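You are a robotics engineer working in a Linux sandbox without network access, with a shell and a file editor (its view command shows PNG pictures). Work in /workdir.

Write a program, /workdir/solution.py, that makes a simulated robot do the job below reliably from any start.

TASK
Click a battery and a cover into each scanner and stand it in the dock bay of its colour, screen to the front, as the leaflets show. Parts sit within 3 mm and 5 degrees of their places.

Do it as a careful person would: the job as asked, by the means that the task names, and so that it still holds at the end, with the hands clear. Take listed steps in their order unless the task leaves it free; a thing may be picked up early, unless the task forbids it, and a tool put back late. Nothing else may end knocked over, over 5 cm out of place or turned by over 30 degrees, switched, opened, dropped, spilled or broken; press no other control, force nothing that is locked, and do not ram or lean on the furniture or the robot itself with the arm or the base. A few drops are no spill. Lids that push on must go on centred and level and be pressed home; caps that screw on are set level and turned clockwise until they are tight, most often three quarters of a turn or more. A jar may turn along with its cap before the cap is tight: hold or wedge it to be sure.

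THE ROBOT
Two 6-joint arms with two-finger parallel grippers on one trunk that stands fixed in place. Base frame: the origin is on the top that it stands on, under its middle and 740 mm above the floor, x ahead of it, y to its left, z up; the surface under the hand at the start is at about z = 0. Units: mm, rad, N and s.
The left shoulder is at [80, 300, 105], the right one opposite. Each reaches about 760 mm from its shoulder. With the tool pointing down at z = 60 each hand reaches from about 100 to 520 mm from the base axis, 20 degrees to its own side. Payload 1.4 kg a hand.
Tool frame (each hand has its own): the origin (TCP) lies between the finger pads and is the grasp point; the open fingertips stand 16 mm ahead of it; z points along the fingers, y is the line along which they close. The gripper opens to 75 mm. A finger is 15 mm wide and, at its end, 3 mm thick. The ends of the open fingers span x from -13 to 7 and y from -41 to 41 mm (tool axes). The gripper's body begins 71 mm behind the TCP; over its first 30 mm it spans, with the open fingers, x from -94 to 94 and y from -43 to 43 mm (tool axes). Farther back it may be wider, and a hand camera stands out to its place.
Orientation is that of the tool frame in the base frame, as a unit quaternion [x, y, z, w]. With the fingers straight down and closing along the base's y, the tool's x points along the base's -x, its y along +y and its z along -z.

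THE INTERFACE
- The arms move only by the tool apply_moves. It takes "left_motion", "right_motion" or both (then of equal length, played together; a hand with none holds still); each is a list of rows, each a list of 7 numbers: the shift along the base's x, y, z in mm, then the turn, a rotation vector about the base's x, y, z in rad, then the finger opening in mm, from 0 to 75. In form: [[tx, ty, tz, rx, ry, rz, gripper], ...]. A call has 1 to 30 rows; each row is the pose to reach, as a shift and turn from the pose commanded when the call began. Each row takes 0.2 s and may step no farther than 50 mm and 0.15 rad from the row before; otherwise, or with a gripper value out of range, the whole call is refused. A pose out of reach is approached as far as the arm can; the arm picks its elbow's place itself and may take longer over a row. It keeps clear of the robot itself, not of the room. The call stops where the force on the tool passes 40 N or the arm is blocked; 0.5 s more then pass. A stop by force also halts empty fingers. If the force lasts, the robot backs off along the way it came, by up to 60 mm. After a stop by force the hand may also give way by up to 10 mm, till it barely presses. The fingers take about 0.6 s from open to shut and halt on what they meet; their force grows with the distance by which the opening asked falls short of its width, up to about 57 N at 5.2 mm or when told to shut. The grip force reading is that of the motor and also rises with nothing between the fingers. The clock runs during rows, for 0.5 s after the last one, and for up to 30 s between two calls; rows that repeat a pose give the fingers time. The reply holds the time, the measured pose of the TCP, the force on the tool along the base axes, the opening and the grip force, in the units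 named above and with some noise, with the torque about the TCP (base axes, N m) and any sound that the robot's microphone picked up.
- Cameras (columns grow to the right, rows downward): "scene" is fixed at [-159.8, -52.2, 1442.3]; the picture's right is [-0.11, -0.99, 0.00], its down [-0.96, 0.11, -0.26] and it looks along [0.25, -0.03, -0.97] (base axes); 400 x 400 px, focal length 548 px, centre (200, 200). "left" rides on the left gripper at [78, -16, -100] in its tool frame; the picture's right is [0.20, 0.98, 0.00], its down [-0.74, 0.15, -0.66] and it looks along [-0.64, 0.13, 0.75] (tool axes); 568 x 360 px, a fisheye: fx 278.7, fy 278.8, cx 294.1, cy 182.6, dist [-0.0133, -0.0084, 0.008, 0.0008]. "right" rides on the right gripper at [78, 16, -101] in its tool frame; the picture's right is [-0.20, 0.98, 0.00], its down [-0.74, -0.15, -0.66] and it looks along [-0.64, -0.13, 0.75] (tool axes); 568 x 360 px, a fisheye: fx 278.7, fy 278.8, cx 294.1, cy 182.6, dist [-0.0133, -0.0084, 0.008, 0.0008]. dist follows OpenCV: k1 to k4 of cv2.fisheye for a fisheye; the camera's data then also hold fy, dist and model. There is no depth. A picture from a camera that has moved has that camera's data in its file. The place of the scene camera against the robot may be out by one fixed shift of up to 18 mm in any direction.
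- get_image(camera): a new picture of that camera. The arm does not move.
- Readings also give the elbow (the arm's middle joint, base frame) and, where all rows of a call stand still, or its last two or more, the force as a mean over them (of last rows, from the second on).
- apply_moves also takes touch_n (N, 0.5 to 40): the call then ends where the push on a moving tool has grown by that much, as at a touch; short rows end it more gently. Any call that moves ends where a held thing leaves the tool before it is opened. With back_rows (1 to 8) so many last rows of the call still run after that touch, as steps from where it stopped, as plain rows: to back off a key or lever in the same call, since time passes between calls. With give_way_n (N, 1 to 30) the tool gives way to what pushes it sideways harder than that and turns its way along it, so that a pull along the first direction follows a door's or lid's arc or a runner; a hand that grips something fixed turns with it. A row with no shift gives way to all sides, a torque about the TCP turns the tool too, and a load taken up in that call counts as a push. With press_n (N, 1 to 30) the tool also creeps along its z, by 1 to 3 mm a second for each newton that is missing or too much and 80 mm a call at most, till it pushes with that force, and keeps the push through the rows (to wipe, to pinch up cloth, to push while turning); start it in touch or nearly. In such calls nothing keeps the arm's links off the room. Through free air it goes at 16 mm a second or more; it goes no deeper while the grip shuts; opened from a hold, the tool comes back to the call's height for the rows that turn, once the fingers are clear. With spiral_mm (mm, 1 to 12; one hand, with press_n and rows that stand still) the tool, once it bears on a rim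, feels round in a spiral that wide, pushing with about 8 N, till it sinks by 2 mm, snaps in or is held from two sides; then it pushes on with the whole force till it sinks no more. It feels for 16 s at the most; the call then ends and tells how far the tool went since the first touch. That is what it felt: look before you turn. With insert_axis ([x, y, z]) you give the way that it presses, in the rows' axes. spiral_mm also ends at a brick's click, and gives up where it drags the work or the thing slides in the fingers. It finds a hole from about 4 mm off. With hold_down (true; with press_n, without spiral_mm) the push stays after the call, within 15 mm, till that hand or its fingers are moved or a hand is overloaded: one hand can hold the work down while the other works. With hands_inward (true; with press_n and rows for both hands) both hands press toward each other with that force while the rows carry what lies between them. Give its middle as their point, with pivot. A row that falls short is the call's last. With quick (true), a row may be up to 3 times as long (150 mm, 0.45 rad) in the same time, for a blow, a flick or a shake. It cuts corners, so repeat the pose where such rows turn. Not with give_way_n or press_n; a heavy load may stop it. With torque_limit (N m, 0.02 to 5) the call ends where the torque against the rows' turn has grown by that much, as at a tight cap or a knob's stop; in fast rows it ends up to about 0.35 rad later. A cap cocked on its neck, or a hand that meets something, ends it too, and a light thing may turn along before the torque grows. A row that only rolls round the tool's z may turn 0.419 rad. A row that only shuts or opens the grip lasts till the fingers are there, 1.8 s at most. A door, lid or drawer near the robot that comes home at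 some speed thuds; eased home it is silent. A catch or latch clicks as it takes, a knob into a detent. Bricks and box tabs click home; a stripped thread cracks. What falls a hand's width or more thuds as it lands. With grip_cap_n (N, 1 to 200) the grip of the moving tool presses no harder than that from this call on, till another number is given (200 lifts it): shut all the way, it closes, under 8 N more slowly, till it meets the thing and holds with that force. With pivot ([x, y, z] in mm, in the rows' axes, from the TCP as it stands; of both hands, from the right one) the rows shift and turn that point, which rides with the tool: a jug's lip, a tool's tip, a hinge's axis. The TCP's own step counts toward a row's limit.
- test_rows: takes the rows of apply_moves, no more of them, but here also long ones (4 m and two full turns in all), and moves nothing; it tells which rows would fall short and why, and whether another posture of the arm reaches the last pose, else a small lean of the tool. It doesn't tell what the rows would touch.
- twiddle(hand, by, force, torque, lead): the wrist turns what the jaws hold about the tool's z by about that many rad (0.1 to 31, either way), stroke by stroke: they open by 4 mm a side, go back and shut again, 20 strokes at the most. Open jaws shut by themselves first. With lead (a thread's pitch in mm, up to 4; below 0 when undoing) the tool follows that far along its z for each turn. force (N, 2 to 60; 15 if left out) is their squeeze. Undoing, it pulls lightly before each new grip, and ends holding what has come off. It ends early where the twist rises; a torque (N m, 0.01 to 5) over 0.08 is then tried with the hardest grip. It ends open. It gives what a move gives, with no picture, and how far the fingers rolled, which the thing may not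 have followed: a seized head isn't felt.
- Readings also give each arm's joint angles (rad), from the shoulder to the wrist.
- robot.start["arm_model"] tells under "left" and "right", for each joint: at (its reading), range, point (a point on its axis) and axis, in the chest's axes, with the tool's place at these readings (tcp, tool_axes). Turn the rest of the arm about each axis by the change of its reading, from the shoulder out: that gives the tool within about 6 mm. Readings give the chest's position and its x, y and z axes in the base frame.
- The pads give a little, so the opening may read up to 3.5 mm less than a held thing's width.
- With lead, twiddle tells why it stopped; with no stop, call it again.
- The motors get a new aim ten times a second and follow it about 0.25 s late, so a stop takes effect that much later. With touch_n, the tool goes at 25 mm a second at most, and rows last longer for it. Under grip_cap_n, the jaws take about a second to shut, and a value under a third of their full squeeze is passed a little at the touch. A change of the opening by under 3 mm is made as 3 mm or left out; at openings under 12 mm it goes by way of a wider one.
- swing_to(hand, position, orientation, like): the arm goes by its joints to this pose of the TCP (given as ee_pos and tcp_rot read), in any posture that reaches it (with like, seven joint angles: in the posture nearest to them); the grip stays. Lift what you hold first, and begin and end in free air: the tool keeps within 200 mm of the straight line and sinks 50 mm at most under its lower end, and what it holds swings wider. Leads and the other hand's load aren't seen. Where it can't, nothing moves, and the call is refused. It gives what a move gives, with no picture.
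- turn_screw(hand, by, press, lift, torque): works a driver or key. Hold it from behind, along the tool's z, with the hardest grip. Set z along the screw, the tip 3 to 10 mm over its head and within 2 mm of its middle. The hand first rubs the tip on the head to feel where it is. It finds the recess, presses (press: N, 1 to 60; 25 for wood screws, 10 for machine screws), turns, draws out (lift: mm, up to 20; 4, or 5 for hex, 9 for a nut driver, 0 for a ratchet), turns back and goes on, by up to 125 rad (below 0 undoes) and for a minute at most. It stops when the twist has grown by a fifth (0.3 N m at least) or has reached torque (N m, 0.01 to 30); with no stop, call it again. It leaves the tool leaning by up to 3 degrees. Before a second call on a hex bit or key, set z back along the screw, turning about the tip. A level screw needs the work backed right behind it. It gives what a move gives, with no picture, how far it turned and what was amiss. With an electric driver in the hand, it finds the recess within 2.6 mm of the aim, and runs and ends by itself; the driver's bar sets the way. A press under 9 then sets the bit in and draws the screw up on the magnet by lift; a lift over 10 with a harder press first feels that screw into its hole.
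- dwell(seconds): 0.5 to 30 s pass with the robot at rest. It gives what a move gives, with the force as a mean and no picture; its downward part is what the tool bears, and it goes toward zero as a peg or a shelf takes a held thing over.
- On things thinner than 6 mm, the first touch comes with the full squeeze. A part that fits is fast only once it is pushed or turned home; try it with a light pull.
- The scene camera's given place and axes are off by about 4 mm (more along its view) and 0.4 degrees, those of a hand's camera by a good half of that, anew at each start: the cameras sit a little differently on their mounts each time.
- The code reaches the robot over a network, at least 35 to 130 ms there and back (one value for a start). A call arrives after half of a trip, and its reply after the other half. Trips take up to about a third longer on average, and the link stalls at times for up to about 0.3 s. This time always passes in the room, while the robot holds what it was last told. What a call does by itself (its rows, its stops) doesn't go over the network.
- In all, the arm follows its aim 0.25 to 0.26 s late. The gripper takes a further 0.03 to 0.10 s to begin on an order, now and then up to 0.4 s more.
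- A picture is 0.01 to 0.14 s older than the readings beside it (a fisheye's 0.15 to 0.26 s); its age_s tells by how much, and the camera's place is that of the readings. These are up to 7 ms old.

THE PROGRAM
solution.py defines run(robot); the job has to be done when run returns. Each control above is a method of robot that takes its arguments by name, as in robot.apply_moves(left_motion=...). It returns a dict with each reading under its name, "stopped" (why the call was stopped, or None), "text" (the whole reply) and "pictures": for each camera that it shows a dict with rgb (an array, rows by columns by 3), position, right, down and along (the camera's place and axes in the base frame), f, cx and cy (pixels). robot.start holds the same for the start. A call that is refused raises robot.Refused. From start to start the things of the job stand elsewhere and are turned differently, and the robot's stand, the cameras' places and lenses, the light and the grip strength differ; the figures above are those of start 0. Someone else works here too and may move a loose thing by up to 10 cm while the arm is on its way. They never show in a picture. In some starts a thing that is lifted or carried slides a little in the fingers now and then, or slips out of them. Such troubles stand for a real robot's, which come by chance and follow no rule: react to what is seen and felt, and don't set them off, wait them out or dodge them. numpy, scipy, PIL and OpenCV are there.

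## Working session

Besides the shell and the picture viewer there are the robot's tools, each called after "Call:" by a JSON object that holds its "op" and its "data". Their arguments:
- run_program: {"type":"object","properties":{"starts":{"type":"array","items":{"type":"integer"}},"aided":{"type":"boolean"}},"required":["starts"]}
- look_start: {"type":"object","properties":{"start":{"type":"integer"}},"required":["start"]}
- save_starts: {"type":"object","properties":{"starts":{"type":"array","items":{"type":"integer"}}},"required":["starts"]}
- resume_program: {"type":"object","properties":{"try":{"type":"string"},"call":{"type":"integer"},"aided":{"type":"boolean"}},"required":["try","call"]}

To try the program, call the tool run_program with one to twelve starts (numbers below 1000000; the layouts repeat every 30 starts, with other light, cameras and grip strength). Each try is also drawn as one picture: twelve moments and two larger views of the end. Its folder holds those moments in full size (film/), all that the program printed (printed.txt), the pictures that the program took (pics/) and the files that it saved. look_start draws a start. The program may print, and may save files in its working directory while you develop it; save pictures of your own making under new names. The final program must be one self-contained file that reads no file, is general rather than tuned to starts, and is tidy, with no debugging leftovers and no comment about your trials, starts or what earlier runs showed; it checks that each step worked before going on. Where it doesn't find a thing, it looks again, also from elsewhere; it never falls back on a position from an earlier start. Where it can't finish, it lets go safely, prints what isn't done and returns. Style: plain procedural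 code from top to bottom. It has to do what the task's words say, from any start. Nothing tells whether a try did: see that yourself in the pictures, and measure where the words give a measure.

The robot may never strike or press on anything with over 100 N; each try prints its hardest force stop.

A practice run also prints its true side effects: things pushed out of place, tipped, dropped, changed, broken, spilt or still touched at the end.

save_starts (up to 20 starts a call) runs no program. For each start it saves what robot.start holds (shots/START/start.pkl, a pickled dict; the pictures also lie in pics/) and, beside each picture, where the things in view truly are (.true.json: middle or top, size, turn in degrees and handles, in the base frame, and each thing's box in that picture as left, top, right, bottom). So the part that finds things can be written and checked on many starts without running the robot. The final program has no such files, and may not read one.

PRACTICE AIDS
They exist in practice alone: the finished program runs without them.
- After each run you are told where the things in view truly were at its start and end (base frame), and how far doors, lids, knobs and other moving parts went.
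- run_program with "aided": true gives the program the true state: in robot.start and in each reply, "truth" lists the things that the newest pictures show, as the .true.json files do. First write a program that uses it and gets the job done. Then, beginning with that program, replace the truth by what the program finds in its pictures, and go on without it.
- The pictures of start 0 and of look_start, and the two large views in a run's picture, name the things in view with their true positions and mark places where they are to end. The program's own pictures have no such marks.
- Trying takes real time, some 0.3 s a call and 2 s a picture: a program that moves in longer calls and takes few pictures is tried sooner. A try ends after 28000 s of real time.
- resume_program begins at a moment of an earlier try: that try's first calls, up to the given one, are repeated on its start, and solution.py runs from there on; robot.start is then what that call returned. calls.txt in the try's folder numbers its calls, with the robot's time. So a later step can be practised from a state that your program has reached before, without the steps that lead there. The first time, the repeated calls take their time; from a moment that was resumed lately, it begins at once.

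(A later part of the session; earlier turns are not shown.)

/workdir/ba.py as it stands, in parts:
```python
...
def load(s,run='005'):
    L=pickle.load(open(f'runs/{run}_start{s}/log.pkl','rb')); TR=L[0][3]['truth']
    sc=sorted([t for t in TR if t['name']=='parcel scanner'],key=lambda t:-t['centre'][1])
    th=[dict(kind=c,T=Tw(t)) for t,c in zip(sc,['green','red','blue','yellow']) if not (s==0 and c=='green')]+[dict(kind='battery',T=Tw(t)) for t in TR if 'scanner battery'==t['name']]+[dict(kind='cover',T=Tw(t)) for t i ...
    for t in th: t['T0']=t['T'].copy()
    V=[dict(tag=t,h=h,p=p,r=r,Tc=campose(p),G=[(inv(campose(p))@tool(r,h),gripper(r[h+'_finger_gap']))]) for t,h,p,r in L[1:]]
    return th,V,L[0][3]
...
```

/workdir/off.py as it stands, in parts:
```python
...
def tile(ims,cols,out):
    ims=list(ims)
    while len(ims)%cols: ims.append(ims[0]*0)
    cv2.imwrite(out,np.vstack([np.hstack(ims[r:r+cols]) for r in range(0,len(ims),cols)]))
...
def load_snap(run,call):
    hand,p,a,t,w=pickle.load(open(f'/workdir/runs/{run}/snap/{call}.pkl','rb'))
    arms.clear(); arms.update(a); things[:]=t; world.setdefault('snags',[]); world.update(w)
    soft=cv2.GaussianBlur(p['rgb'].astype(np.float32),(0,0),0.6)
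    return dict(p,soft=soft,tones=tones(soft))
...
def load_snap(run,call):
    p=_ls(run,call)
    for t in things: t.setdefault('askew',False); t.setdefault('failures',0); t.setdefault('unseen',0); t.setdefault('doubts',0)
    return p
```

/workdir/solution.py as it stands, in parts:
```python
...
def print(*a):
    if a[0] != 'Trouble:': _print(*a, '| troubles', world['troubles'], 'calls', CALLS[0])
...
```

```bash
cd /workdir && cat src/50_plan.py
```

```text
# ---------------------------------------------------------------- choosing grips and places

def grip_for(kind, yaw, tilt, along=0.0):
    """A part's pose in the tool frame when the fingers take it from above, with their lowest corner at TIP_HEIGHT."""
    tool = pointing([0, 0, 0], yaw, tilt)
    tips = apply(tool, [(6.1, 0, 17), (-7.2, 0, 17)])
    pad = apply(tool, [(-1.5, 0, 12)])[0]
    return inverse(shift(-pad[0], along - pad[1], TIP_HEIGHT[kind] - tips[:, 2].min()) @ tool)


def front_grip(slant, along):
    """A scanner's pose in the tool frame when the fingers take it from the screen side, slanting toward its foot."""
    return inverse(frame(turn([slant, 0, 0]) @ turn([0, 0, -np.pi / 2]), [0, along, 9]) @ shift(z=-8))


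def end_for_end(grip):
    """The turn, a half one or none, after which a scanner in this grip has its foot on the camera's side."""
    return flat(0, 0, np.pi * (grip[0, 1] > 0))


def slant_of(grip):
    """How far the fingers slant along a scanner that they hold from the screen side."""
    return np.arctan2(-(grip @ end_for_end(grip))[2, 1], grip[2, 2])


@lru_cache(None)
def grips(kind):
    """Ways to take a part off the table, the best first. Some serve to fit it or pass it on, others only to move it."""
    width, length, _ = SIZE[kind]
    found = []
    for yaw in (90, -90, 0, 180) if kind == "battery" else (90, -90):
        across = width if yaw % 180 else length
        places = {"scanner": (-12, -30, 12), "cover": (0, 20, -20), "battery": (0, -14) if yaw % 180 else (0,)}[kind]
        for tilt, along, spare in product((0, 12, -12, 24, -24, 35, -35), places, (18, 11)):
            cost = abs(tilt) / 12 + abs(along) / 30 + (yaw % 180 == 0) + 1.5 * (spare < 15) + 0.2 * (yaw < 0)
            serves = yaw == 90 and along < 0 if kind == "scanner" else yaw % 180 != 0 and along == 0
            found.append({"cost": cost, "grip": grip_for(kind, *np.radians([yaw, tilt]), along),
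                          "opening": across + spare, "width": across, "serves": serves and abs(tilt) <= 12})
    return sorted(found, key=lambda way: way["cost"])


def room_at(hand, tools, opening, skip=(), load=None):
    """For each tool pose, the room round the arm there and a little above it; negative where it is out of reach."""
    tools = np.reshape(tools, (-1, 4, 4))
    room = np.full(len(tools), 99.0)
    for height in (0, 35):
        q = joints_for(hand, shift(z=height) @ tools)
        room[joint_room(hand, q) < (0.0 if height else 0.05)] = -99
        for some in np.array_split(np.flatnonzero(room > 0), len(room) // 300 + 1):
            if len(some):
                room[some] = np.minimum(room[some], clearance(hand, q[some], opening, load, skip, partner=False))
    return room


def risk_at(hand, tools):
    """The cost of tool poses that are near a joint's stop, near the robot itself, or near where a step has failed."""
    q = joints_for(hand, tools)
    cost = 10 * np.maximum(0, 0.2 - joint_room(hand, q)) + np.maximum(0, 18 - own_room(hand, q)) / 3
    for snag in world["snags"]:
        away = np.linalg.norm((tools - snag) * [21, 21, 21, 1], axis=(1, 2))
        cost += 3 * (away < 5) + (away < 50)
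    return cost


@lru_cache(None)
def askew_grips(kind):
    """More ways to take a part, for one that does not lie flat or lies screen up."""
    found, width = list(grips(kind)), SIZE[kind][0]
    if kind != "battery":
        found += [dict(way, cost=way["cost"] + 1, grip=way["grip"] @ shift(z=-4), serves=False) for way in grips(kind)]
    if kind == "scanner":
        for slant, along, yaw, spare in product((35, 24, 12, 0, -12), (30, 18, 42), (0, np.pi), (18, 11)):
            cost = abs(slant - 24) / 24 + abs(along - 30) / 20 + 1.5 * (spare < 15) + yaw / 4
            found.append({"cost": cost, "grip": front_grip(np.radians(slant), along) @ flat(0, 0, yaw),
                          "opening": width + spare, "width": width, "serves": False})
    return found


def picks(thing, hands=HANDS):
    """The hands and grips that can take a thing as it lies, with their cost, the best first."""
    found, known = [], askew_grips(thing["kind"]) if thing["askew"] else grips(thing["kind"])
    for hand, opening in product(hands if thing["failures"] < 6 else (), {way["opening"] for way in known}):
        ways = [way for way in known if way["opening"] == opening]
        tools = thing["pose"] @ inverse([way["grip"] for way in ways])
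        room = room_at(hand, tools, opening, [thing])
        tips = apply(tools, list(product((6.1, -7.2), (-opening / 2, opening / 2), [17])))
        fine = np.flatnonzero((room > 2.5) & (tips[..., 2].min(1) > 1.5))
        if len(fine):
            costs = risk_at(hand, tools[fine]) + np.maximum(0, 8 - room[fine]) / 2
            found += [(ways[k]["cost"] + cost, hand, ways[k]) for k, cost in zip(fine, costs)]
    return sorted(found, key=lambda pick: pick[0])


def best_reach(tools, thing):
    """The hand, and the one of these tool poses, with which a thing is best touched."""
    options = []
    for hand in HANDS:
        fine = np.flatnonzero(room_at(hand, tools, 45, [thing]) > 3)
        options += [(risk_at(hand, tools[[k]])[0] + 0.8 * k / len(tools), hand, k) for k in fine]
    if not options:
        raise Trouble("the %s is out of reach" % thing["kind"])
    return min(options)[1:]


def seat_of(scanner_pose, kind):
    return scanner_pose @ shift(z=SEAT[kind])


def seat_turn(hand, grip, scanner, kind):
    """The turn with which a part in this grip is best set on its seat (a cover goes either way round), or None."""
    yaws = SEAT_TURNS[kind]
    tools = np.array([seat_of(scanner["pose"], kind) @ flat(0, 0, yaw) @ inverse(grip) for yaw in yaws])
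    fine = room_at(hand, tools, SIZE[kind][0] + 10, [scanner]) > 2.5
    if fine.any() and abs(grip[1, 0]) > 0.9 and grip[2, 2] < -0.93:
        return yaws[(joint_room(hand, joints_for(hand, tools)) + 9 * fine).argmax()]
    return None


def held_at(grip):
    """How far from a part's middle, toward its head, the pads hold it."""
    return apply(inverse(grip), [PADS])[0, 1]


def docking_hand(colour):
    return "left" if bay_pose(colour)[1, 3] > 0 else "right"


def docks(hand, colour, grip, room=0.08):
    """Whether a hand reaches a scanner's bay with this grip on it."""
    tools = np.array([shift(z=height) @ bay_pose(colour) @ inverse(grip) for height in (0, 45)])
    return grip[0, 1] < 0 and slant_of(grip) > 0.5 and joint_room(hand, joints_for(hand, tools)).min() > room


def docking_grip(hand, colour, along):
    """The more the fingers slant, the better the camera sees the scanner's foot, and the shorter is the reach."""
    choices = [front_grip(slant, along) for slant in np.radians([65, 60, 55, 50, 45, 40])]
    return next((grip for grip in choices if docks(hand, colour, grip, 0.17)), choices[-1])


def table_spots(xs, ys, yaws):
    """Poses on the table on a grid of places and of turns in degrees."""
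    x, y, yaw = [part.ravel() for part in np.meshgrid(xs, ys, np.radians(yaws))]
    return frame(turn(np.outer(yaw, [0, 0, 1])), np.c_[x, y, 0 * x])


def room_on_table(thing, spots, skip=()):
    """For each spot, how far a thing that lay there would stay from everything else."""
    balls = load_balls(thing["kind"])
    centres = apply(spots, balls[:, :3])
    gaps = [block_distance(centres, *block) for block in blocks([thing, *skip])]
    gaps += [leaflet_distance(centres) - 30, wall_y() - 120 - centres[..., 1]]
    gaps += [np.linalg.norm(centres[..., :2], axis=-1) - 110]
    gaps += [np.linalg.norm(centres[..., :2] - foot_of(hand)[:2], axis=-1) - 130 for hand in HANDS]
    return (np.min(gaps, 0) - balls[:, 3]).min(1)


def plan_move(thing, spots, costs):
    """The hand, grip and spot that bring a thing to a cheap one of these spots, or else a good step toward it."""
    options = picks(thing)
    free = room_on_table(thing, spots)
    costs = np.where(free > 12, costs + np.maximum(0, 25 - free) / 8, np.inf)
    if not options or not np.isfinite(costs).any():
        raise Trouble("the %s cannot be taken, or has no place to go" % thing["kind"])
    goal = spots[costs.argmin()]
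    for direct in (True, False):
        if not direct:
            spots = table_spots(range(170, 381, 30), range(-420, 421, 35), range(0, 360, 20))
            free = room_on_table(thing, spots)
            turned = np.abs(np.angle((spots[:, 0, 0] + 1j * spots[:, 1, 0]) / (goal[0, 0] + 1j * goal[1, 0])))
            costs = np.where(free > 22, np.linalg.norm(spots[:, :2, 3] - goal[:2, 3], axis=1) / 50 + 2 * turned, np.inf)
        order = np.argsort(costs)[:min(np.isfinite(costs).sum(), 1200)]
        plans = []
        for cost, hand, way in options[:16]:
            tools = spots[order] @ inverse(way["grip"])
            near = np.flatnonzero(joint_room(hand, joints_for(hand, tools)) > 0.12)[:150]
            fine = near[room_at(hand, tools[near], way["opening"], [thing]) > 6] if len(near) else near
            if len(fine):
                total = cost + costs[order[fine]] + risk_at(hand, tools[fine])
                plans.append((total.min(), hand, way, spots[order[fine[total.argmin()]]]))
        if plans:
            return min(plans, key=lambda plan: plan[0])[1:]
    raise Trouble("there is no way to move the %s" % thing["kind"])


def handy(scanner, spots, skip):
    """For each spot, whether the hands could do all that is left to do with a scanner that lay there."""
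    giver = OTHER[docking_hand(scanner["colour"])]
    fine = np.ones(len(spots), bool)
    for hand, kind in ((giver, "scanner"), ("left", "battery"), ("right", "cover")):
        if not scanner.get(kind) and fine.any():
            seats = spots[fine] @ shift(z=SEAT.get(kind, 0))
            holds = [grips(kind)[0]["grip"]] + [grip_for(kind, -np.pi / 2, 0)] * (kind in SEAT)
            room = np.max([room_at(hand, seats @ inverse(grip), SIZE[kind][0] + 11, skip) for grip in holds], 0)
            fine[fine] = (room > 3) & (np.linalg.norm(seats[:, :3, 3] - foot_of(hand), axis=1) < 445)
    return fine
```

```bash
cd /workdir && rm -rf tmp/src_042 && cp -r src tmp/src_042 && cat src/*.py > solution.py && awk 'length>120{print FILENAME": "FNR": "length}' solution.py; python3 - <<'EOF'
import ast,re
s=open('/workdir/solution.py').read(); t=ast.parse(s)
names=[n.name for n in t.body if isinstance(n,(ast.FunctionDef,ast.ClassDef))]+[x.id for n in t.body if isinstance(n,ast.Assign) for y in n.targets for x in ast.walk(y) if isinstance(x,ast.Name)]
print('unused:',[n for n in names if len(re.findall(r'\b'+n+r'\b',s))<2]); print('dups:',{n for n in names if names.count(n)>1})
print('truth' in s, 'open(' in s, len(s.splitlines()))
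EOF
python3 -m pyflakes solution.py 2>&1 | head; grep -n "#" solution.py | grep -v "^[0-9]*:# -----"
```

```text
unused: []
dups: set()
False False 2206
python3.13: No module named pyflakes
23:# The parts: width, length and height; how high a part's seat lies in the scanner, and the rim above that seat.
28:FOOT = (0, -74.8, 9)  # the middle of a scanner's lower end
29:WEIGHT = 2.3  # of a whole scanner
30:PRESS = 26  # the push for a click
31:UPRIGHT = 0.03  # how far a docked scanner may lean back
38:# The hands: points in the tool frame, and how high over a part's underside the fingertips stay when they take it.
42:# The arms.
43:JOINTS = [0, 1, 3, 4, 5, 6]  # the readings that belong to real joints
44:PLAY = np.array([0.006, 0.014, 0.014, 0.012, 0.011, 0.011])  # how far an aim has to lead to overcome friction
45:LASH = np.full(6, 0.002)  # how far a link lags behind its motor
47:JITTER = 0.002  # how far a joint jumps when it breaks loose
48:MISREAD = np.radians([0.7, 0.7, 0.9, 2.2, 2.2, 3.0])  # spread of the readings' lasting errors
49:SLOP = np.radians([0.18, 0.15, 0.2, 0.25, 0.25, 0.2])  # spread of the errors that change with the posture
51:# What is known. world["spread"] is the covariance of 15 errors for each arm and of x, y and yaw for each thing.
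```

Call:
{"op": "run_program", "data": {"starts": [200,201,202,203,204,205,206,207,208,209,210,211]}}

```text
start 200: the program ran to its end; ended at 842 s after 725 calls; force stops 0; side effects: none; picture: runs/042_start200/film.png
truly, at the start (base frame, mm): parcel scanner middle [267.0, -63.0, 14.0], turned -82.0 degrees; parcel scanner middle [258.0, -284.0, 14.0], turned -91.0 degrees; parcel scanner middle [268.0, 49.0, 14.0], turned -84.0 degrees; parcel scanner middle [251.0, -178.0, 14.0], turned -73.0 degrees; scanner battery middle [247.0, 127.0, 9.0], turned -104.0 degrees; battery cover middle [245.0, -362.0, 7.0], turned -93.0 degrees; scanner battery middle [231.0, 198.0, 9.0], turned 127.0 degrees; battery cover middle [163.0, -449.0, 7.0], turned -101.0 degrees; scanner battery middle [370.0, 119.0, 9.0], turned -91.0 degrees; battery cover middle [360.0, -367.0, 7.0], turned -66.0 degrees; scanner battery middle [448.0, 225.0, 9.0], turned -115.0 degrees; battery cover middle [437.0, -478.0, 7.0], turned -95.0 degrees; leaflet middle [611.0, -358.0, 133.0], turned -89.0 degrees; leaflet middle [606.0, 122.0, 133.0], turned -87.0 degrees; trial parcel middle [795.0, -452.0, 23.0], turned 83.0 degrees
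truly, at the end (base frame, mm): parcel scanner middle [460.0, 18.0, 87.0], turned 89.0 degrees; parcel scanner middle [461.0, -68.0, 87.0], turned 90.0 degrees; parcel scanner middle [461.0, -156.0, 87.0], turned 90.0 degrees; parcel scanner middle [460.0, -243.0, 87.0], turned 90.0 degrees; battery cover middle [472.0, -68.0, 87.0], turned 90.0 degrees; battery cover middle [472.0, -156.0, 87.0], turned 90.0 degrees; battery cover middle [471.0, 18.0, 87.0], turned 89.0 degrees; battery cover middle [471.0, -243.0, 87.0], turned -90.0 degrees; leaflet middle [611.0, -358.0, 133.0], turned -89.0 degrees; leaflet middle [606.0, 122.0, 133.0], turned -87.0 degrees
All four scanners stand in their bays.

start 201: the program ran to its end; ended at 875 s after 746 calls; force stops 0; side effects: none; picture: runs/042_start201/film.png
truly, at the start (base frame, mm): parcel scanner middle [261.0, -6.0, 14.0], turned -85.0 degrees; parcel scanner middle [273.0, -198.0, 14.0], turned -85.0 degrees; parcel scanner middle [247.0, 96.0, 14.0], turned -104.0 degrees; parcel scanner middle [301.0, -115.0, 14.0], turned -94.0 degrees; scanner battery middle [175.0, 180.0, 9.0], turned -95.0 degrees; battery cover middle [235.0, -297.0, 7.0], turned -95.0 degrees; scanner battery middle [254.0, 320.0, 9.0], turned 179.0 degrees; battery cover middle [155.0, -396.0, 7.0], turned 150.0 degrees; scanner battery middle [415.0, 153.0, 9.0], turned -53.0 degrees; battery cover middle [345.0, -303.0, 7.0], turned -50.0 degrees; scanner battery middle [439.0, 268.0, 9.0], turned -75.0 degrees; battery cover middle [343.0, -437.0, 7.0], turned -70.0 degrees; leaflet middle [607.0, -332.0, 133.0], turned -91.0 degrees; leaflet middle [611.0, 166.0, 133.0], turned -91.0 degrees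; trial parcel middle [795.0, -402.0, 23.0], turned 83.0 degrees
truly, at the end (base frame, mm): parcel scanner middle [461.0, 68.0, 87.0], turned 90.0 degrees; parcel scanner middle [460.0, -18.0, 87.0], turned 89.0 degrees; parcel scanner middle [462.0, -105.0, 87.0], turned 90.0 degrees; parcel scanner middle [461.0, -192.0, 87.0], turned 90.0 degrees; battery cover middle [473.0, -105.0, 87.0], turned -90.0 degrees; battery cover middle [472.0, -192.0, 87.0], turned 90.0 degrees; battery cover middle [472.0, 68.0, 87.0], turned 90.0 degrees; battery cover middle [471.0, -18.0, 87.0], turned 89.0 degrees; leaflet middle [607.0, -332.0, 133.0], turned -91.0 degrees; leaflet middle [611.0, 166.0, 133.0], turned -91.0 degrees
Trouble: the move was stopped: the battery slipped out of the fingers
All four scanners stand in their bays.

start 202: the program ran to its end; ended at 874 s after 734 calls; force stops 0; side effects: none; picture: runs/042_start202/film.png
truly, at the start (base frame, mm): parcel scanner middle [282.0, -33.0, 14.0], turned -91.0 degrees; parcel scanner middle [245.0, -216.0, 14.0], turned -71.0 degrees; parcel scanner middle [235.0, 60.0, 14.0], turned -97.0 degrees; parcel scanner middle [303.0, -113.0, 14.0], turned -95.0 degrees; scanner battery middle [241.0, 188.0, 9.0], turned 81.0 degrees; battery cover middle [186.0, -316.0, 7.0], turned -87.0 degrees; scanner battery middle [121.0, 170.0, 9.0], turned -58.0 degrees; battery cover middle [265.0, -464.0, 7.0], turned -112.0 degrees; scanner battery middle [385.0, 159.0, 9.0], turned -123.0 degrees; battery cover middle [387.0, -325.0, 7.0], turned -93.0 degrees; scanner battery middle [361.0, 232.0, 9.0], turned -80.0 degrees; battery cover middle [381.0, -433.0, 7.0], turned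 29.0 degrees; leaflet middle [609.0, -287.0, 133.0], turned -92.0 degrees; leaflet middle [605.0, 163.0, 133.0], turned -89.0 degrees; trial parcel middle [795.0, -402.0, 23.0], turned 83.0 degrees
truly, at the end (base frame, mm): parcel scanner middle [463.0, 68.0, 87.0], turned 90.0 degrees; parcel scanner middle [461.0, -18.0, 87.0], turned 90.0 degrees; parcel scanner middle [460.0, -105.0, 87.0], turned 90.0 degrees; parcel scanner middle [461.0, -192.0, 87.0], turned 90.0 degrees; battery cover middle [472.0, -192.0, 87.0], turned -90.0 degrees; battery cover middle [471.0, -105.0, 87.0], turned 90.0 degrees; battery cover middle [474.0, 68.0, 87.0], turned 90.0 degrees; battery cover middle [472.0, -18.0, 87.0], turned -90.0 degrees; leaflet middle [609.0, -287.0, 133.0], turned -92.0 degrees; leaflet middle [605.0, 163.0, 133.0], turned -89.0 degrees
Trouble: the battery is not where it was
All four scanners stand in their bays.

start 203: the program ran to its end; ended at 872 s after 739 calls; force stops 0; side effects: none; picture: runs/042_start203/film.png
truly, at the start (base frame, mm): parcel scanner middle [274.0, 84.0, 14.0], turned -102.0 degrees; parcel scanner middle [288.0, -130.0, 14.0], turned -83.0 degrees; parcel scanner middle [239.0, 175.0, 14.0], turned -87.0 degrees; parcel scanner middle [315.0, -14.0, 14.0], turned -94.0 degrees; scanner battery middle [159.0, 253.0, 9.0], turned -81.0 degrees; battery cover middle [223.0, -222.0, 7.0], turned -93.0 degrees; scanner battery middle [209.0, 365.0, 9.0], turned -109.0 degrees; battery cover middle [175.0, -311.0, 7.0], turned -89.0 degrees; scanner battery middle [290.0, 288.0, 9.0], turned -63.0 degrees; battery cover middle [442.0, -221.0, 7.0], turned -83.0 degrees; scanner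 battery middle [426.0, 378.0, 9.0], turned -177.0 degrees; battery cover middle [283.0, -317.0, 7.0], turned -62.0 degrees; leaflet middle [606.0, 308.0, 133.0], turned -90.0 degrees; leaflet middle [604.0, -197.0, 133.0], turned -92.0 degrees; trial parcel middle [795.0, -302.0, 23.0], turned 83.0 degrees; trial parcel middle [795.0, 348.0, 25.0], turned 98.0 degrees
truly, at the end (base frame, mm): parcel scanner middle [460.0, 169.0, 87.0], turned 90.0 degrees; parcel scanner middle [460.0, 81.0, 87.0], turned 90.0 degrees; parcel scanner middle [460.0, -5.0, 87.0], turned 91.0 degrees; parcel scanner middle [460.0, -92.0, 87.0], turned 91.0 degrees; battery cover middle [471.0, 81.0, 87.0], turned 90.0 degrees; battery cover middle [472.0, -92.0, 87.0], turned -89.0 degrees; battery cover middle [471.0, -5.0, 87.0], turned -89.0 degrees; battery cover middle [471.0, 169.0, 87.0], turned 90.0 degrees; leaflet middle [606.0, 308.0, 133.0], turned -90.0 degrees; leaflet middle [604.0, -197.0, 133.0], turned -92.0 degrees
All four scanners stand in their bays.

start 204: the program ran to its end; ended at 817 s after 699 calls; force stops 0; side effects: none; picture: runs/042_start204/film.png
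truly, at the start (base frame, mm): parcel scanner middle [244.0, 30.0, 14.0], turned -92.0 degrees; parcel scanner middle [238.0, -144.0, 14.0], turned -83.0 degrees; parcel scanner middle [291.0, 147.0, 14.0], turned -69.0 degrees; parcel scanner middle [262.0, -54.0, 14.0], turned -95.0 degrees; scanner battery middle [182.0, 241.0, 9.0], turned -90.0 degrees; battery cover middle [207.0, -225.0, 7.0], turned -95.0 degrees; scanner battery middle [250.0, 304.0, 9.0], turned -167.0 degrees; battery cover middle [164.0, -356.0, 7.0], turned 94.0 degrees; scanner battery middle [413.0, 252.0, 9.0], turned -91.0 degrees; battery cover middle [342.0, -244.0, 7.0], turned -71.0 degrees; scanner battery middle [416.0, 335.0, 9.0], turned -92.0 degrees; battery cover middle [306.0, -373.0, 7.0], turned -73.0 degrees; leaflet middle [604.0, -247.0, 133.0], turned -90.0 degrees; leaflet middle [597.0, 210.0, 133.0], turned -86.0 degrees; trial parcel middle [795.0, -352.0, 23.0], turned 83.0 degrees; trial parcel middle [803.0, 456.0, 88.0], turned 97.0 degrees
truly, at the end (base frame, mm): parcel scanner middle [462.0, 118.0, 87.0], turned 90.0 degrees; parcel scanner middle [460.0, 31.0, 87.0], turned 90.0 degrees; parcel scanner middle [462.0, -55.0, 87.0], turned 90.0 degrees; parcel scanner middle [460.0, -142.0, 87.0], turned 90.0 degrees; battery cover middle [471.0, 31.0, 87.0], turned 90.0 degrees; battery cover middle [471.0, -142.0, 87.0], turned 90.0 degrees; battery cover middle [473.0, -55.0, 87.0], turned 90.0 degrees; battery cover middle [474.0, 118.0, 87.0], turned 90.0 degrees; leaflet middle [604.0, -247.0, 133.0], turned -90.0 degrees; leaflet middle [597.0, 210.0, 133.0], turned -86.0 degrees
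Trouble: the cover is not where it was
All four scanners stand in their bays.

start 205: the program ran to its end; ended at 893 s after 763 calls; force stops 0; side effects: none; picture: runs/042_start205/film.png
truly, at the start (base frame, mm): parcel scanner middle [254.0, -116.0, 14.0], turned -100.0 degrees; parcel scanner middle [262.0, -309.0, 14.0], turned -94.0 degrees; parcel scanner middle [267.0, -9.0, 14.0], turned -96.0 degrees; parcel scanner middle [272.0, -214.0, 14.0], turned -95.0 degrees; scanner battery middle [245.0, 74.0, 9.0], turned -76.0 degrees; battery cover middle [256.0, -401.0, 7.0], turned 2.0 degrees; scanner battery middle [120.0, 120.0, 9.0], turned -101.0 degrees; battery cover middle [149.0, -451.0, 7.0], turned -156.0 degrees; scanner battery middle [424.0, 111.0, 9.0], turned -71.0 degrees; battery cover middle [375.0, -407.0, 7.0], turned -115.0 degrees; scanner battery middle [298.0, 205.0, 9.0], turned -84.0 degrees; battery cover middle [332.0, -519.0, 7.0], turned -128.0 degrees; leaflet middle [602.0, -427.0, 133.0], turned -92.0 degrees; leaflet middle [604.0, 68.0, 133.0], turned -89.0 degrees; trial parcel middle [803.0, 306.0, 88.0], turned 97.0 degrees; trial parcel middle [805.0, 308.0, 120.0], turned 81.0 degrees
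truly, at the end (base frame, mm): parcel scanner middle [462.0, -31.0, 87.0], turned 90.0 degrees; parcel scanner middle [460.0, -118.0, 87.0], turned 90.0 degrees; parcel scanner middle [461.0, -205.0, 87.0], turned 90.0 degrees; parcel scanner middle [460.0, -293.0, 87.0], turned 90.0 degrees; battery cover middle [473.0, -31.0, 87.0], turned -90.0 degrees; battery cover middle [472.0, -205.0, 87.0], turned 90.0 degrees; battery cover middle [472.0, -293.0, 87.0], turned 90.0 degrees; battery cover middle [471.0, -118.0, 87.0], turned 90.0 degrees; leaflet middle [602.0, -427.0, 133.0], turned -92.0 degrees; leaflet middle [604.0, 68.0, 133.0], turned -89.0 degrees
Trouble: the scanner is not where it was
Trouble: the move was stopped: the cover slipped out of the fingers
Trouble: the move was stopped: the battery slipped out of the fingers
All four scanners stand in their bays.

start 206: the program ran to its end; ended at 1052 s after 852 calls; force stops 0; side effects: none; picture: runs/042_start206/film.png
truly, at the start (base frame, mm): parcel scanner middle [241.0, 17.0, 14.0], turned -89.0 degrees; parcel scanner middle [247.0, -172.0, 14.0], turned -86.0 degrees; parcel scanner middle [309.0, 122.0, 14.0], turned -93.0 degrees; parcel scanner middle [266.0, -85.0, 14.0], turned -97.0 degrees; scanner battery middle [218.0, 217.0, 9.0], turned -100.0 degrees; battery cover middle [255.0, -251.0, 7.0], turned -91.0 degrees; scanner battery middle [355.0, 392.0, 9.0], turned 148.0 degrees; battery cover middle [235.0, -383.0, 7.0], turned -72.0 degrees; scanner battery middle [425.0, 233.0, 9.0], turned 107.0 degrees; battery cover middle [368.0, -270.0, 7.0], turned -113.0 degrees; scanner battery middle [314.0, 238.0, 9.0], turned -57.0 degrees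; battery cover middle [340.0, -392.0, 7.0], turned -76.0 degrees; leaflet middle [604.0, 223.0, 133.0], turned -90.0 degrees; leaflet middle [614.0, -259.0, 133.0], turned -90.0 degrees; trial parcel middle [795.0, 298.0, 25.0], turned 98.0 degrees; trial parcel middle [795.0, -352.0, 23.0], turned 83.0 degrees
truly, at the end (base frame, mm): parcel scanner middle [460.0, 118.0, 87.0], turned 89.0 degrees; parcel scanner middle [461.0, 31.0, 87.0], turned 90.0 degrees; parcel scanner middle [460.0, -55.0, 87.0], turned 90.0 degrees; parcel scanner middle [462.0, -142.0, 87.0], turned 90.0 degrees; battery cover middle [472.0, -55.0, 87.0], turned 90.0 degrees; battery cover middle [472.0, 31.0, 87.0], turned 90.0 degrees; battery cover middle [471.0, 118.0, 87.0], turned 89.0 degrees; battery cover middle [473.0, -142.0, 87.0], turned 90.0 degrees; leaflet middle [614.0, -259.0, 133.0], turned -90.0 degrees; leaflet middle [604.0, 223.0, 133.0], turned -90.0 degrees
All four scanners stand in their bays.

start 207: the program ran to its end; ended at 850 s after 682 calls; force stops 0; side effects: none; picture: runs/042_start207/film.png
truly, at the start (base frame, mm): parcel scanner middle [318.0, -63.0, 14.0], turned -94.0 degrees; parcel scanner middle [316.0, -265.0, 14.0], turned -78.0 degrees; parcel scanner middle [260.0, 38.0, 14.0], turned -94.0 degrees; parcel scanner middle [316.0, -167.0, 14.0], turned -93.0 degrees; scanner battery middle [128.0, 48.0, 9.0], turned -57.0 degrees; battery cover middle [176.0, -238.0, 7.0], turned -105.0 degrees; scanner battery middle [268.0, 135.0, 9.0], turned -102.0 degrees; battery cover middle [232.0, -444.0, 7.0], turned -69.0 degrees; scanner battery middle [401.0, 130.0, 9.0], turned -93.0 degrees; battery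 cover middle [336.0, -358.0, 7.0], turned -89.0 degrees; scanner battery middle [339.0, 248.0, 9.0], turned 100.0 degrees; battery cover middle [338.0, -444.0, 7.0], turned -52.0 degrees; leaflet middle [604.0, -347.0, 133.0], turned -90.0 degrees; leaflet middle [595.0, 135.0, 133.0], turned -86.0 degrees; trial parcel middle [795.0, -452.0, 23.0], turned 83.0 degrees
truly, at the end (base frame, mm): parcel scanner middle [460.0, 18.0, 87.0], turned 90.0 degrees; parcel scanner middle [460.0, -68.0, 87.0], turned 91.0 degrees; parcel scanner middle [460.0, -156.0, 87.0], turned 90.0 degrees; parcel scanner middle [461.0, -243.0, 87.0], turned 90.0 degrees; battery cover middle [471.0, 18.0, 87.0], turned 90.0 degrees; battery cover middle [471.0, -68.0, 87.0], turned 91.0 degrees; battery cover middle [472.0, -243.0, 87.0], turned 90.0 degrees; battery cover middle [471.0, -156.0, 87.0], turned 90.0 degrees; leaflet middle [604.0, -347.0, 133.0], turned -90.0 degrees; leaflet middle [595.0, 135.0, 133.0], turned -86.0 degrees
All four scanners stand in their bays.

start 208: the program ran to its end; ended at 909 s after 752 calls; force stops 0; side effects: none; picture: runs/042_start208/film.png
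truly, at the start (base frame, mm): parcel scanner middle [270.0, 33.0, 14.0], turned -91.0 degrees; parcel scanner middle [218.0, -166.0, 14.0], turned -69.0 degrees; parcel scanner middle [275.0, 123.0, 14.0], turned -88.0 degrees; parcel scanner middle [271.0, -62.0, 14.0], turned -86.0 degrees; scanner battery middle [143.0, 207.0, 9.0], turned -25.0 degrees; battery cover middle [177.0, -280.0, 7.0], turned -87.0 degrees; scanner battery middle [227.0, 334.0, 9.0], turned -113.0 degrees; battery cover middle [189.0, -390.0, 7.0], turned -108.0 degrees; scanner battery middle [266.0, 220.0, 9.0], turned -88.0 degrees; battery cover middle [290.0, -267.0, 7.0], turned -86.0 degrees; scanner battery middle [367.0, 262.0, 9.0], turned -116.0 degrees; battery cover middle [361.0, -406.0, 7.0], turned -98.0 degrees; leaflet middle [554.0, -247.0, 133.0], turned -90.0 degrees; leaflet middle [557.0, 216.0, 133.0], turned -91.0 degrees; trial parcel middle [745.0, 298.0, 25.0], turned 98.0 degrees; trial parcel middle [745.0, -352.0, 23.0], turned 83.0 degrees
truly, at the end (base frame, mm): parcel scanner middle [410.0, 118.0, 87.0], turned 91.0 degrees; parcel scanner middle [411.0, 31.0, 87.0], turned 90.0 degrees; parcel scanner middle [411.0, -55.0, 87.0], turned 90.0 degrees; parcel scanner middle [410.0, -143.0, 87.0], turned 90.0 degrees; battery cover middle [421.0, -143.0, 87.0], turned -90.0 degrees; battery cover middle [422.0, -55.0, 87.0], turned 90.0 degrees; battery cover middle [421.0, 118.0, 87.0], turned 91.0 degrees; battery cover middle [422.0, 31.0, 87.0], turned 90.0 degrees; leaflet middle [554.0, -247.0, 133.0], turned -90.0 degrees; leaflet middle [557.0, 216.0, 133.0], turned -91.0 degrees
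Trouble: the move was stopped: the battery slipped out of the fingers
All four scanners stand in their bays.

start 209: the program ran to its end; ended at 977 s after 836 calls; force stops 0; side effects: none; picture: runs/042_start209/film.png
truly, at the start (base frame, mm): parcel scanner middle [311.0, 168.0, 14.0], turned -87.0 degrees; parcel scanner middle [259.0, -20.0, 14.0], turned -106.0 degrees; parcel scanner middle [228.0, 270.0, 14.0], turned -93.0 degrees; parcel scanner middle [310.0, 84.0, 14.0], turned -94.0 degrees; scanner battery middle [171.0, 351.0, 9.0], turned 116.0 degrees; battery cover middle [232.0, -126.0, 7.0], turned -93.0 degrees; scanner battery middle [264.0, 412.0, 9.0], turned 50.0 degrees; battery cover middle [98.0, -128.0, 7.0], turned -117.0 degrees; scanner battery middle [428.0, 399.0, 9.0], turned -127.0 degrees; battery cover middle [386.0, -111.0, 7.0], turned -87.0 degrees; scanner battery middle [438.0, 484.0, 9.0], turned -74.0 degrees; battery cover middle [426.0, -242.0, 7.0], turned -59.0 degrees; leaflet middle [607.0, 401.0, 133.0], turned -91.0 degrees; leaflet middle [600.0, -91.0, 133.0], turned -92.0 degrees; trial parcel middle [805.0, -367.0, 80.0], turned 84.0 degrees; trial parcel middle [795.0, -202.0, 23.0], turned 83.0 degrees
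truly, at the end (base frame, mm): parcel scanner middle [461.0, 269.0, 87.0], turned 90.0 degrees; parcel scanner middle [460.0, 181.0, 87.0], turned 90.0 degrees; parcel scanner middle [461.0, 95.0, 87.0], turned 90.0 degrees; parcel scanner middle [461.0, 7.0, 87.0], turned 90.0 degrees; battery cover middle [472.0, 181.0, 87.0], turned 90.0 degrees; battery cover middle [472.0, 269.0, 87.0], turned -90.0 degrees; battery cover middle [472.0, 95.0, 87.0], turned 90.0 degrees; battery cover middle [472.0, 7.0, 87.0], turned -90.0 degrees; leaflet middle [607.0, 401.0, 133.0], turned -91.0 degrees; leaflet middle [600.0, -91.0, 133.0], turned -92.0 degrees
All four scanners stand in their bays.

start 210: the program ran to its end; ended at 853 s after 680 calls; force stops 0; side effects: none; picture: runs/042_start210/film.png
truly, at the start (base frame, mm): parcel scanner middle [257.0, -79.0, 14.0], turned -89.0 degrees; parcel scanner middle [211.0, -255.0, 14.0], turned -82.0 degrees; parcel scanner middle [256.0, 23.0, 14.0], turned -99.0 degrees; parcel scanner middle [224.0, -169.0, 14.0], turned -89.0 degrees; scanner battery middle [79.0, 77.0, 9.0], turned -90.0 degrees; battery cover middle [192.0, -338.0, 7.0], turned -87.0 degrees; scanner battery middle [153.0, 222.0, 9.0], turned -93.0 degrees; battery cover middle [297.0, -530.0, 7.0], turned -85.0 degrees; scanner battery middle [354.0, 119.0, 9.0], turned -63.0 degrees; battery cover middle [326.0, -357.0, 7.0], turned -58.0 degrees; scanner battery middle [200.0, 153.0, 9.0], turned -98.0 degrees; battery cover middle [334.0, -452.0, 7.0], turned -86.0 degrees; leaflet middle [551.0, -339.0, 133.0], turned -91.0 degrees; leaflet middle [552.0, 151.0, 133.0], turned -87.0 degrees; trial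 parcel middle [753.0, 356.0, 88.0], turned 97.0 degrees; trial parcel middle [755.0, 358.0, 120.0], turned 81.0 degrees
truly, at the end (base frame, mm): parcel scanner middle [410.0, 18.0, 87.0], turned 90.0 degrees; parcel scanner middle [410.0, -69.0, 87.0], turned 90.0 degrees; parcel scanner middle [410.0, -156.0, 87.0], turned 90.0 degrees; parcel scanner middle [411.0, -242.0, 87.0], turned 90.0 degrees; battery cover middle [422.0, -242.0, 87.0], turned -90.0 degrees; battery cover middle [422.0, -156.0, 87.0], turned 90.0 degrees; battery cover middle [422.0, 18.0, 87.0], turned 90.0 degrees; battery cover middle [422.0, -69.0, 87.0], turned 90.0 degrees; leaflet middle [551.0, -339.0, 133.0], turned -91.0 degrees; leaflet middle [552.0, 151.0, 133.0], turned -87.0 degrees
All four scanners stand in their bays.

start 211: the program ran to its end; ended at 838 s after 705 calls; force stops 0; side effects: none; picture: runs/042_start211/film.png
truly, at the start (base frame, mm): parcel scanner middle [249.0, -56.0, 14.0], turned -92.0 degrees; parcel scanner middle [201.0, -254.0, 14.0], turned -90.0 degrees; parcel scanner middle [236.0, 38.0, 14.0], turned -81.0 degrees; parcel scanner middle [199.0, -176.0, 14.0], turned -90.0 degrees; scanner battery middle [133.0, 131.0, 9.0], turned -98.0 degrees; battery cover middle [166.0, -376.0, 7.0], turned -79.0 degrees; scanner battery middle [190.0, 216.0, 9.0], turned 53.0 degrees; battery cover middle [317.0, -561.0, 7.0], turned -161.0 degrees; scanner battery middle [330.0, 132.0, 9.0], turned 67.0 degrees; battery cover middle [306.0, -376.0, 7.0], turned -96.0 degrees; scanner battery middle [328.0, 213.0, 9.0], turned -44.0 degrees; battery cover middle [346.0, -460.0, 7.0], turned -95.0 degrees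; leaflet middle [556.0, -343.0, 133.0], turned -92.0 degrees; leaflet middle [554.0, 123.0, 133.0], turned -90.0 degrees; trial parcel middle [755.0, 358.0, 120.0], turned 81.0 degrees; trial parcel middle [755.0, 358.0, 35.0], turned 86.0 degrees
truly, at the end (base frame, mm): parcel scanner middle [410.0, 19.0, 87.0], turned 90.0 degrees; parcel scanner middle [411.0, -68.0, 87.0], turned 90.0 degrees; parcel scanner middle [410.0, -156.0, 87.0], turned 90.0 degrees; parcel scanner middle [410.0, -242.0, 87.0], turned 90.0 degrees; battery cover middle [421.0, -242.0, 87.0], turned -90.0 degrees; battery cover middle [421.0, -156.0, 87.0], turned 90.0 degrees; battery cover middle [422.0, -68.0, 87.0], turned 90.0 degrees; battery cover middle [421.0, 19.0, 87.0], turned 90.0 degrees; leaflet middle [556.0, -343.0, 133.0], turned -92.0 degrees; leaflet middle [554.0, 123.0, 133.0], turned -90.0 degrees
Trouble: the battery is not where it was
All four scanners stand in their bays.
```

View /workdir/runs/042_start205/film.png

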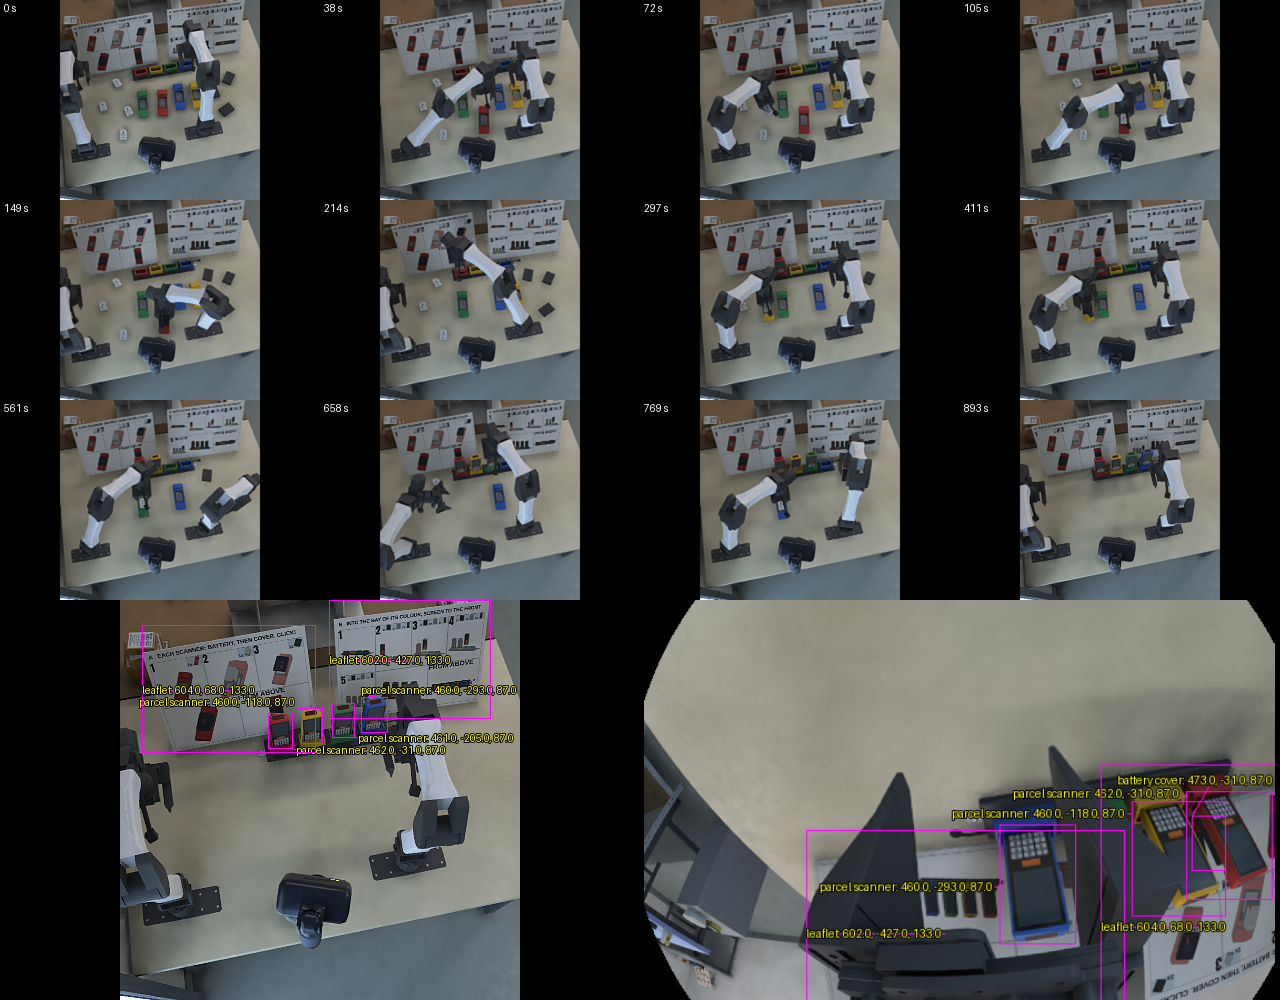

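```bash
cd /workdir; cp solution.py tmp/solution_042.py; ls; ls tmp/*.png | head -60; ls runs/042_start205 runs/042_start205/film; python3 - <<'EOF'
import json
d=json.load(open('/workdir/shots/0/pics/000_scene.true.json'))
print({k:v for k,v in d.items() if k!='things'})
seen=set()
for t in d['things']:
    if t['name'] not in seen: seen.add(t['name']); print(t)
EOF
```

```text
ba.py
ba2.py
base_x.py
cam.py
dev.sh
dev_log.py
dev_survey.py
dev_x.py
dev_x5.py
dev_x6.py
dev_x9.py
ed.py
fba.py
fr.py
fr2.py
kerr.py
kin.py
lg.sh
mont.py
off.py
out.txt
pics
runs
selfc.py
sh.py
shots
sn.py
solution.py
src
start0
tb.sh
tmp
tr.sh
vis.py
x1.py
x2.py
x3.py
x4.py
tmp/1.png
tmp/2.png
tmp/3.png
tmp/a.png
tmp/b.png
tmp/c.png
tmp/m.png
tmp/m0.png
tmp/m1.png
tmp/m2.png
tmp/s0.png
tmp/wall.png
runs/042_start205:
calls.txt
film
film.png
pics
printed.txt
solution.py

runs/042_start205/film:
00_0s.png
01_38s.png
02_72s.png
03_105s.png
04_149s.png
05_214s.png
06_297s.png
07_411s.png
08_561s.png
09_658s.png
10_769s.png
11_893s.png
{'time_s': 0.0}
{'name': 'parcel scanner', 'centre': [257.0, -79.0, 14.0], 'size': [56.0, 150.0, 28.0], 'yaw': -89.0, 'tilt': 0, 'foot_top_z': [0.0, 28.0], 'box': [185, 155, 212, 211]}
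{'name': 'scanner battery', 'centre': [79.0, 77.0, 9.0], 'size': [36.0, 56.0, 18.0], 'yaw': -90.0, 'tilt': 0, 'foot_top_z': [0.0, 18.0], 'box': [138, 243, 154, 265]}
{'name': 'battery cover', 'centre': [192.0, -338.0, 7.0], 'size': [52.0, 72.0, 14.0], 'yaw': -87.0, 'tilt': 0, 'foot_top_z': [0.0, 14.0], 'box': [283, 184, 287, 199]}
{'name': 'leaflet', 'centre': [551.0, -339.0, 133.0], 'size': [420.0, 193.0, 265.0], 'yaw': -91.0, 'tilt': 0, 'foot_top_z': [0.0, 265.0], 'box': [202, 0, 373, 114]}
{'name': 'trial parcel', 'centre': [753.0, 356.0, 88.0], 'size': [110.0, 80.0, 35.0], 'yaw': 97.0, 'tilt': 0, 'foot_top_z': [70.0, 105.0], 'box': [1, 3, 47, 37]}
```

```bash
cd /workdir && ls runs/042_start205/pics | head -20; ls runs/042_start205/pics | wc -l; python3 - <<'EOF'
exec(open('/workdir/off.py').read())
ims=[]
for run,c in (('041_start122',110),('041_start122',115),('041_start122',118),('039_start128',640)):
    try: p=load_snap(run,c)
    except Exception as e: print(e); continue
    im=p['rgb'][::-1,::-1][100:330,150:420]
    ims.append(cv2.resize((255*np.clip(im/255.*1.5,0,1)**.6).astype(np.uint8),None,fx=2,fy=2,interpolation=cv2.INTER_CUBIC)[...,::-1])
tile(ims,4,'/workdir/tmp/b.png')
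EOF
```

```text
000_left.json
000_left.png
000_right.json
000_right.png
000_scene.json
000_scene.png
003_left.json
003_left.png
007_right.json
007_right.png
011_left.json
011_left.png
014_right.json
014_right.png
018_left.json
018_left.png
022_right.json
022_right.png
029_left.json
029_left.png
484
[Errno 2] No such file or directory: '/workdir/runs/039_start128/snap/640.pkl'
```

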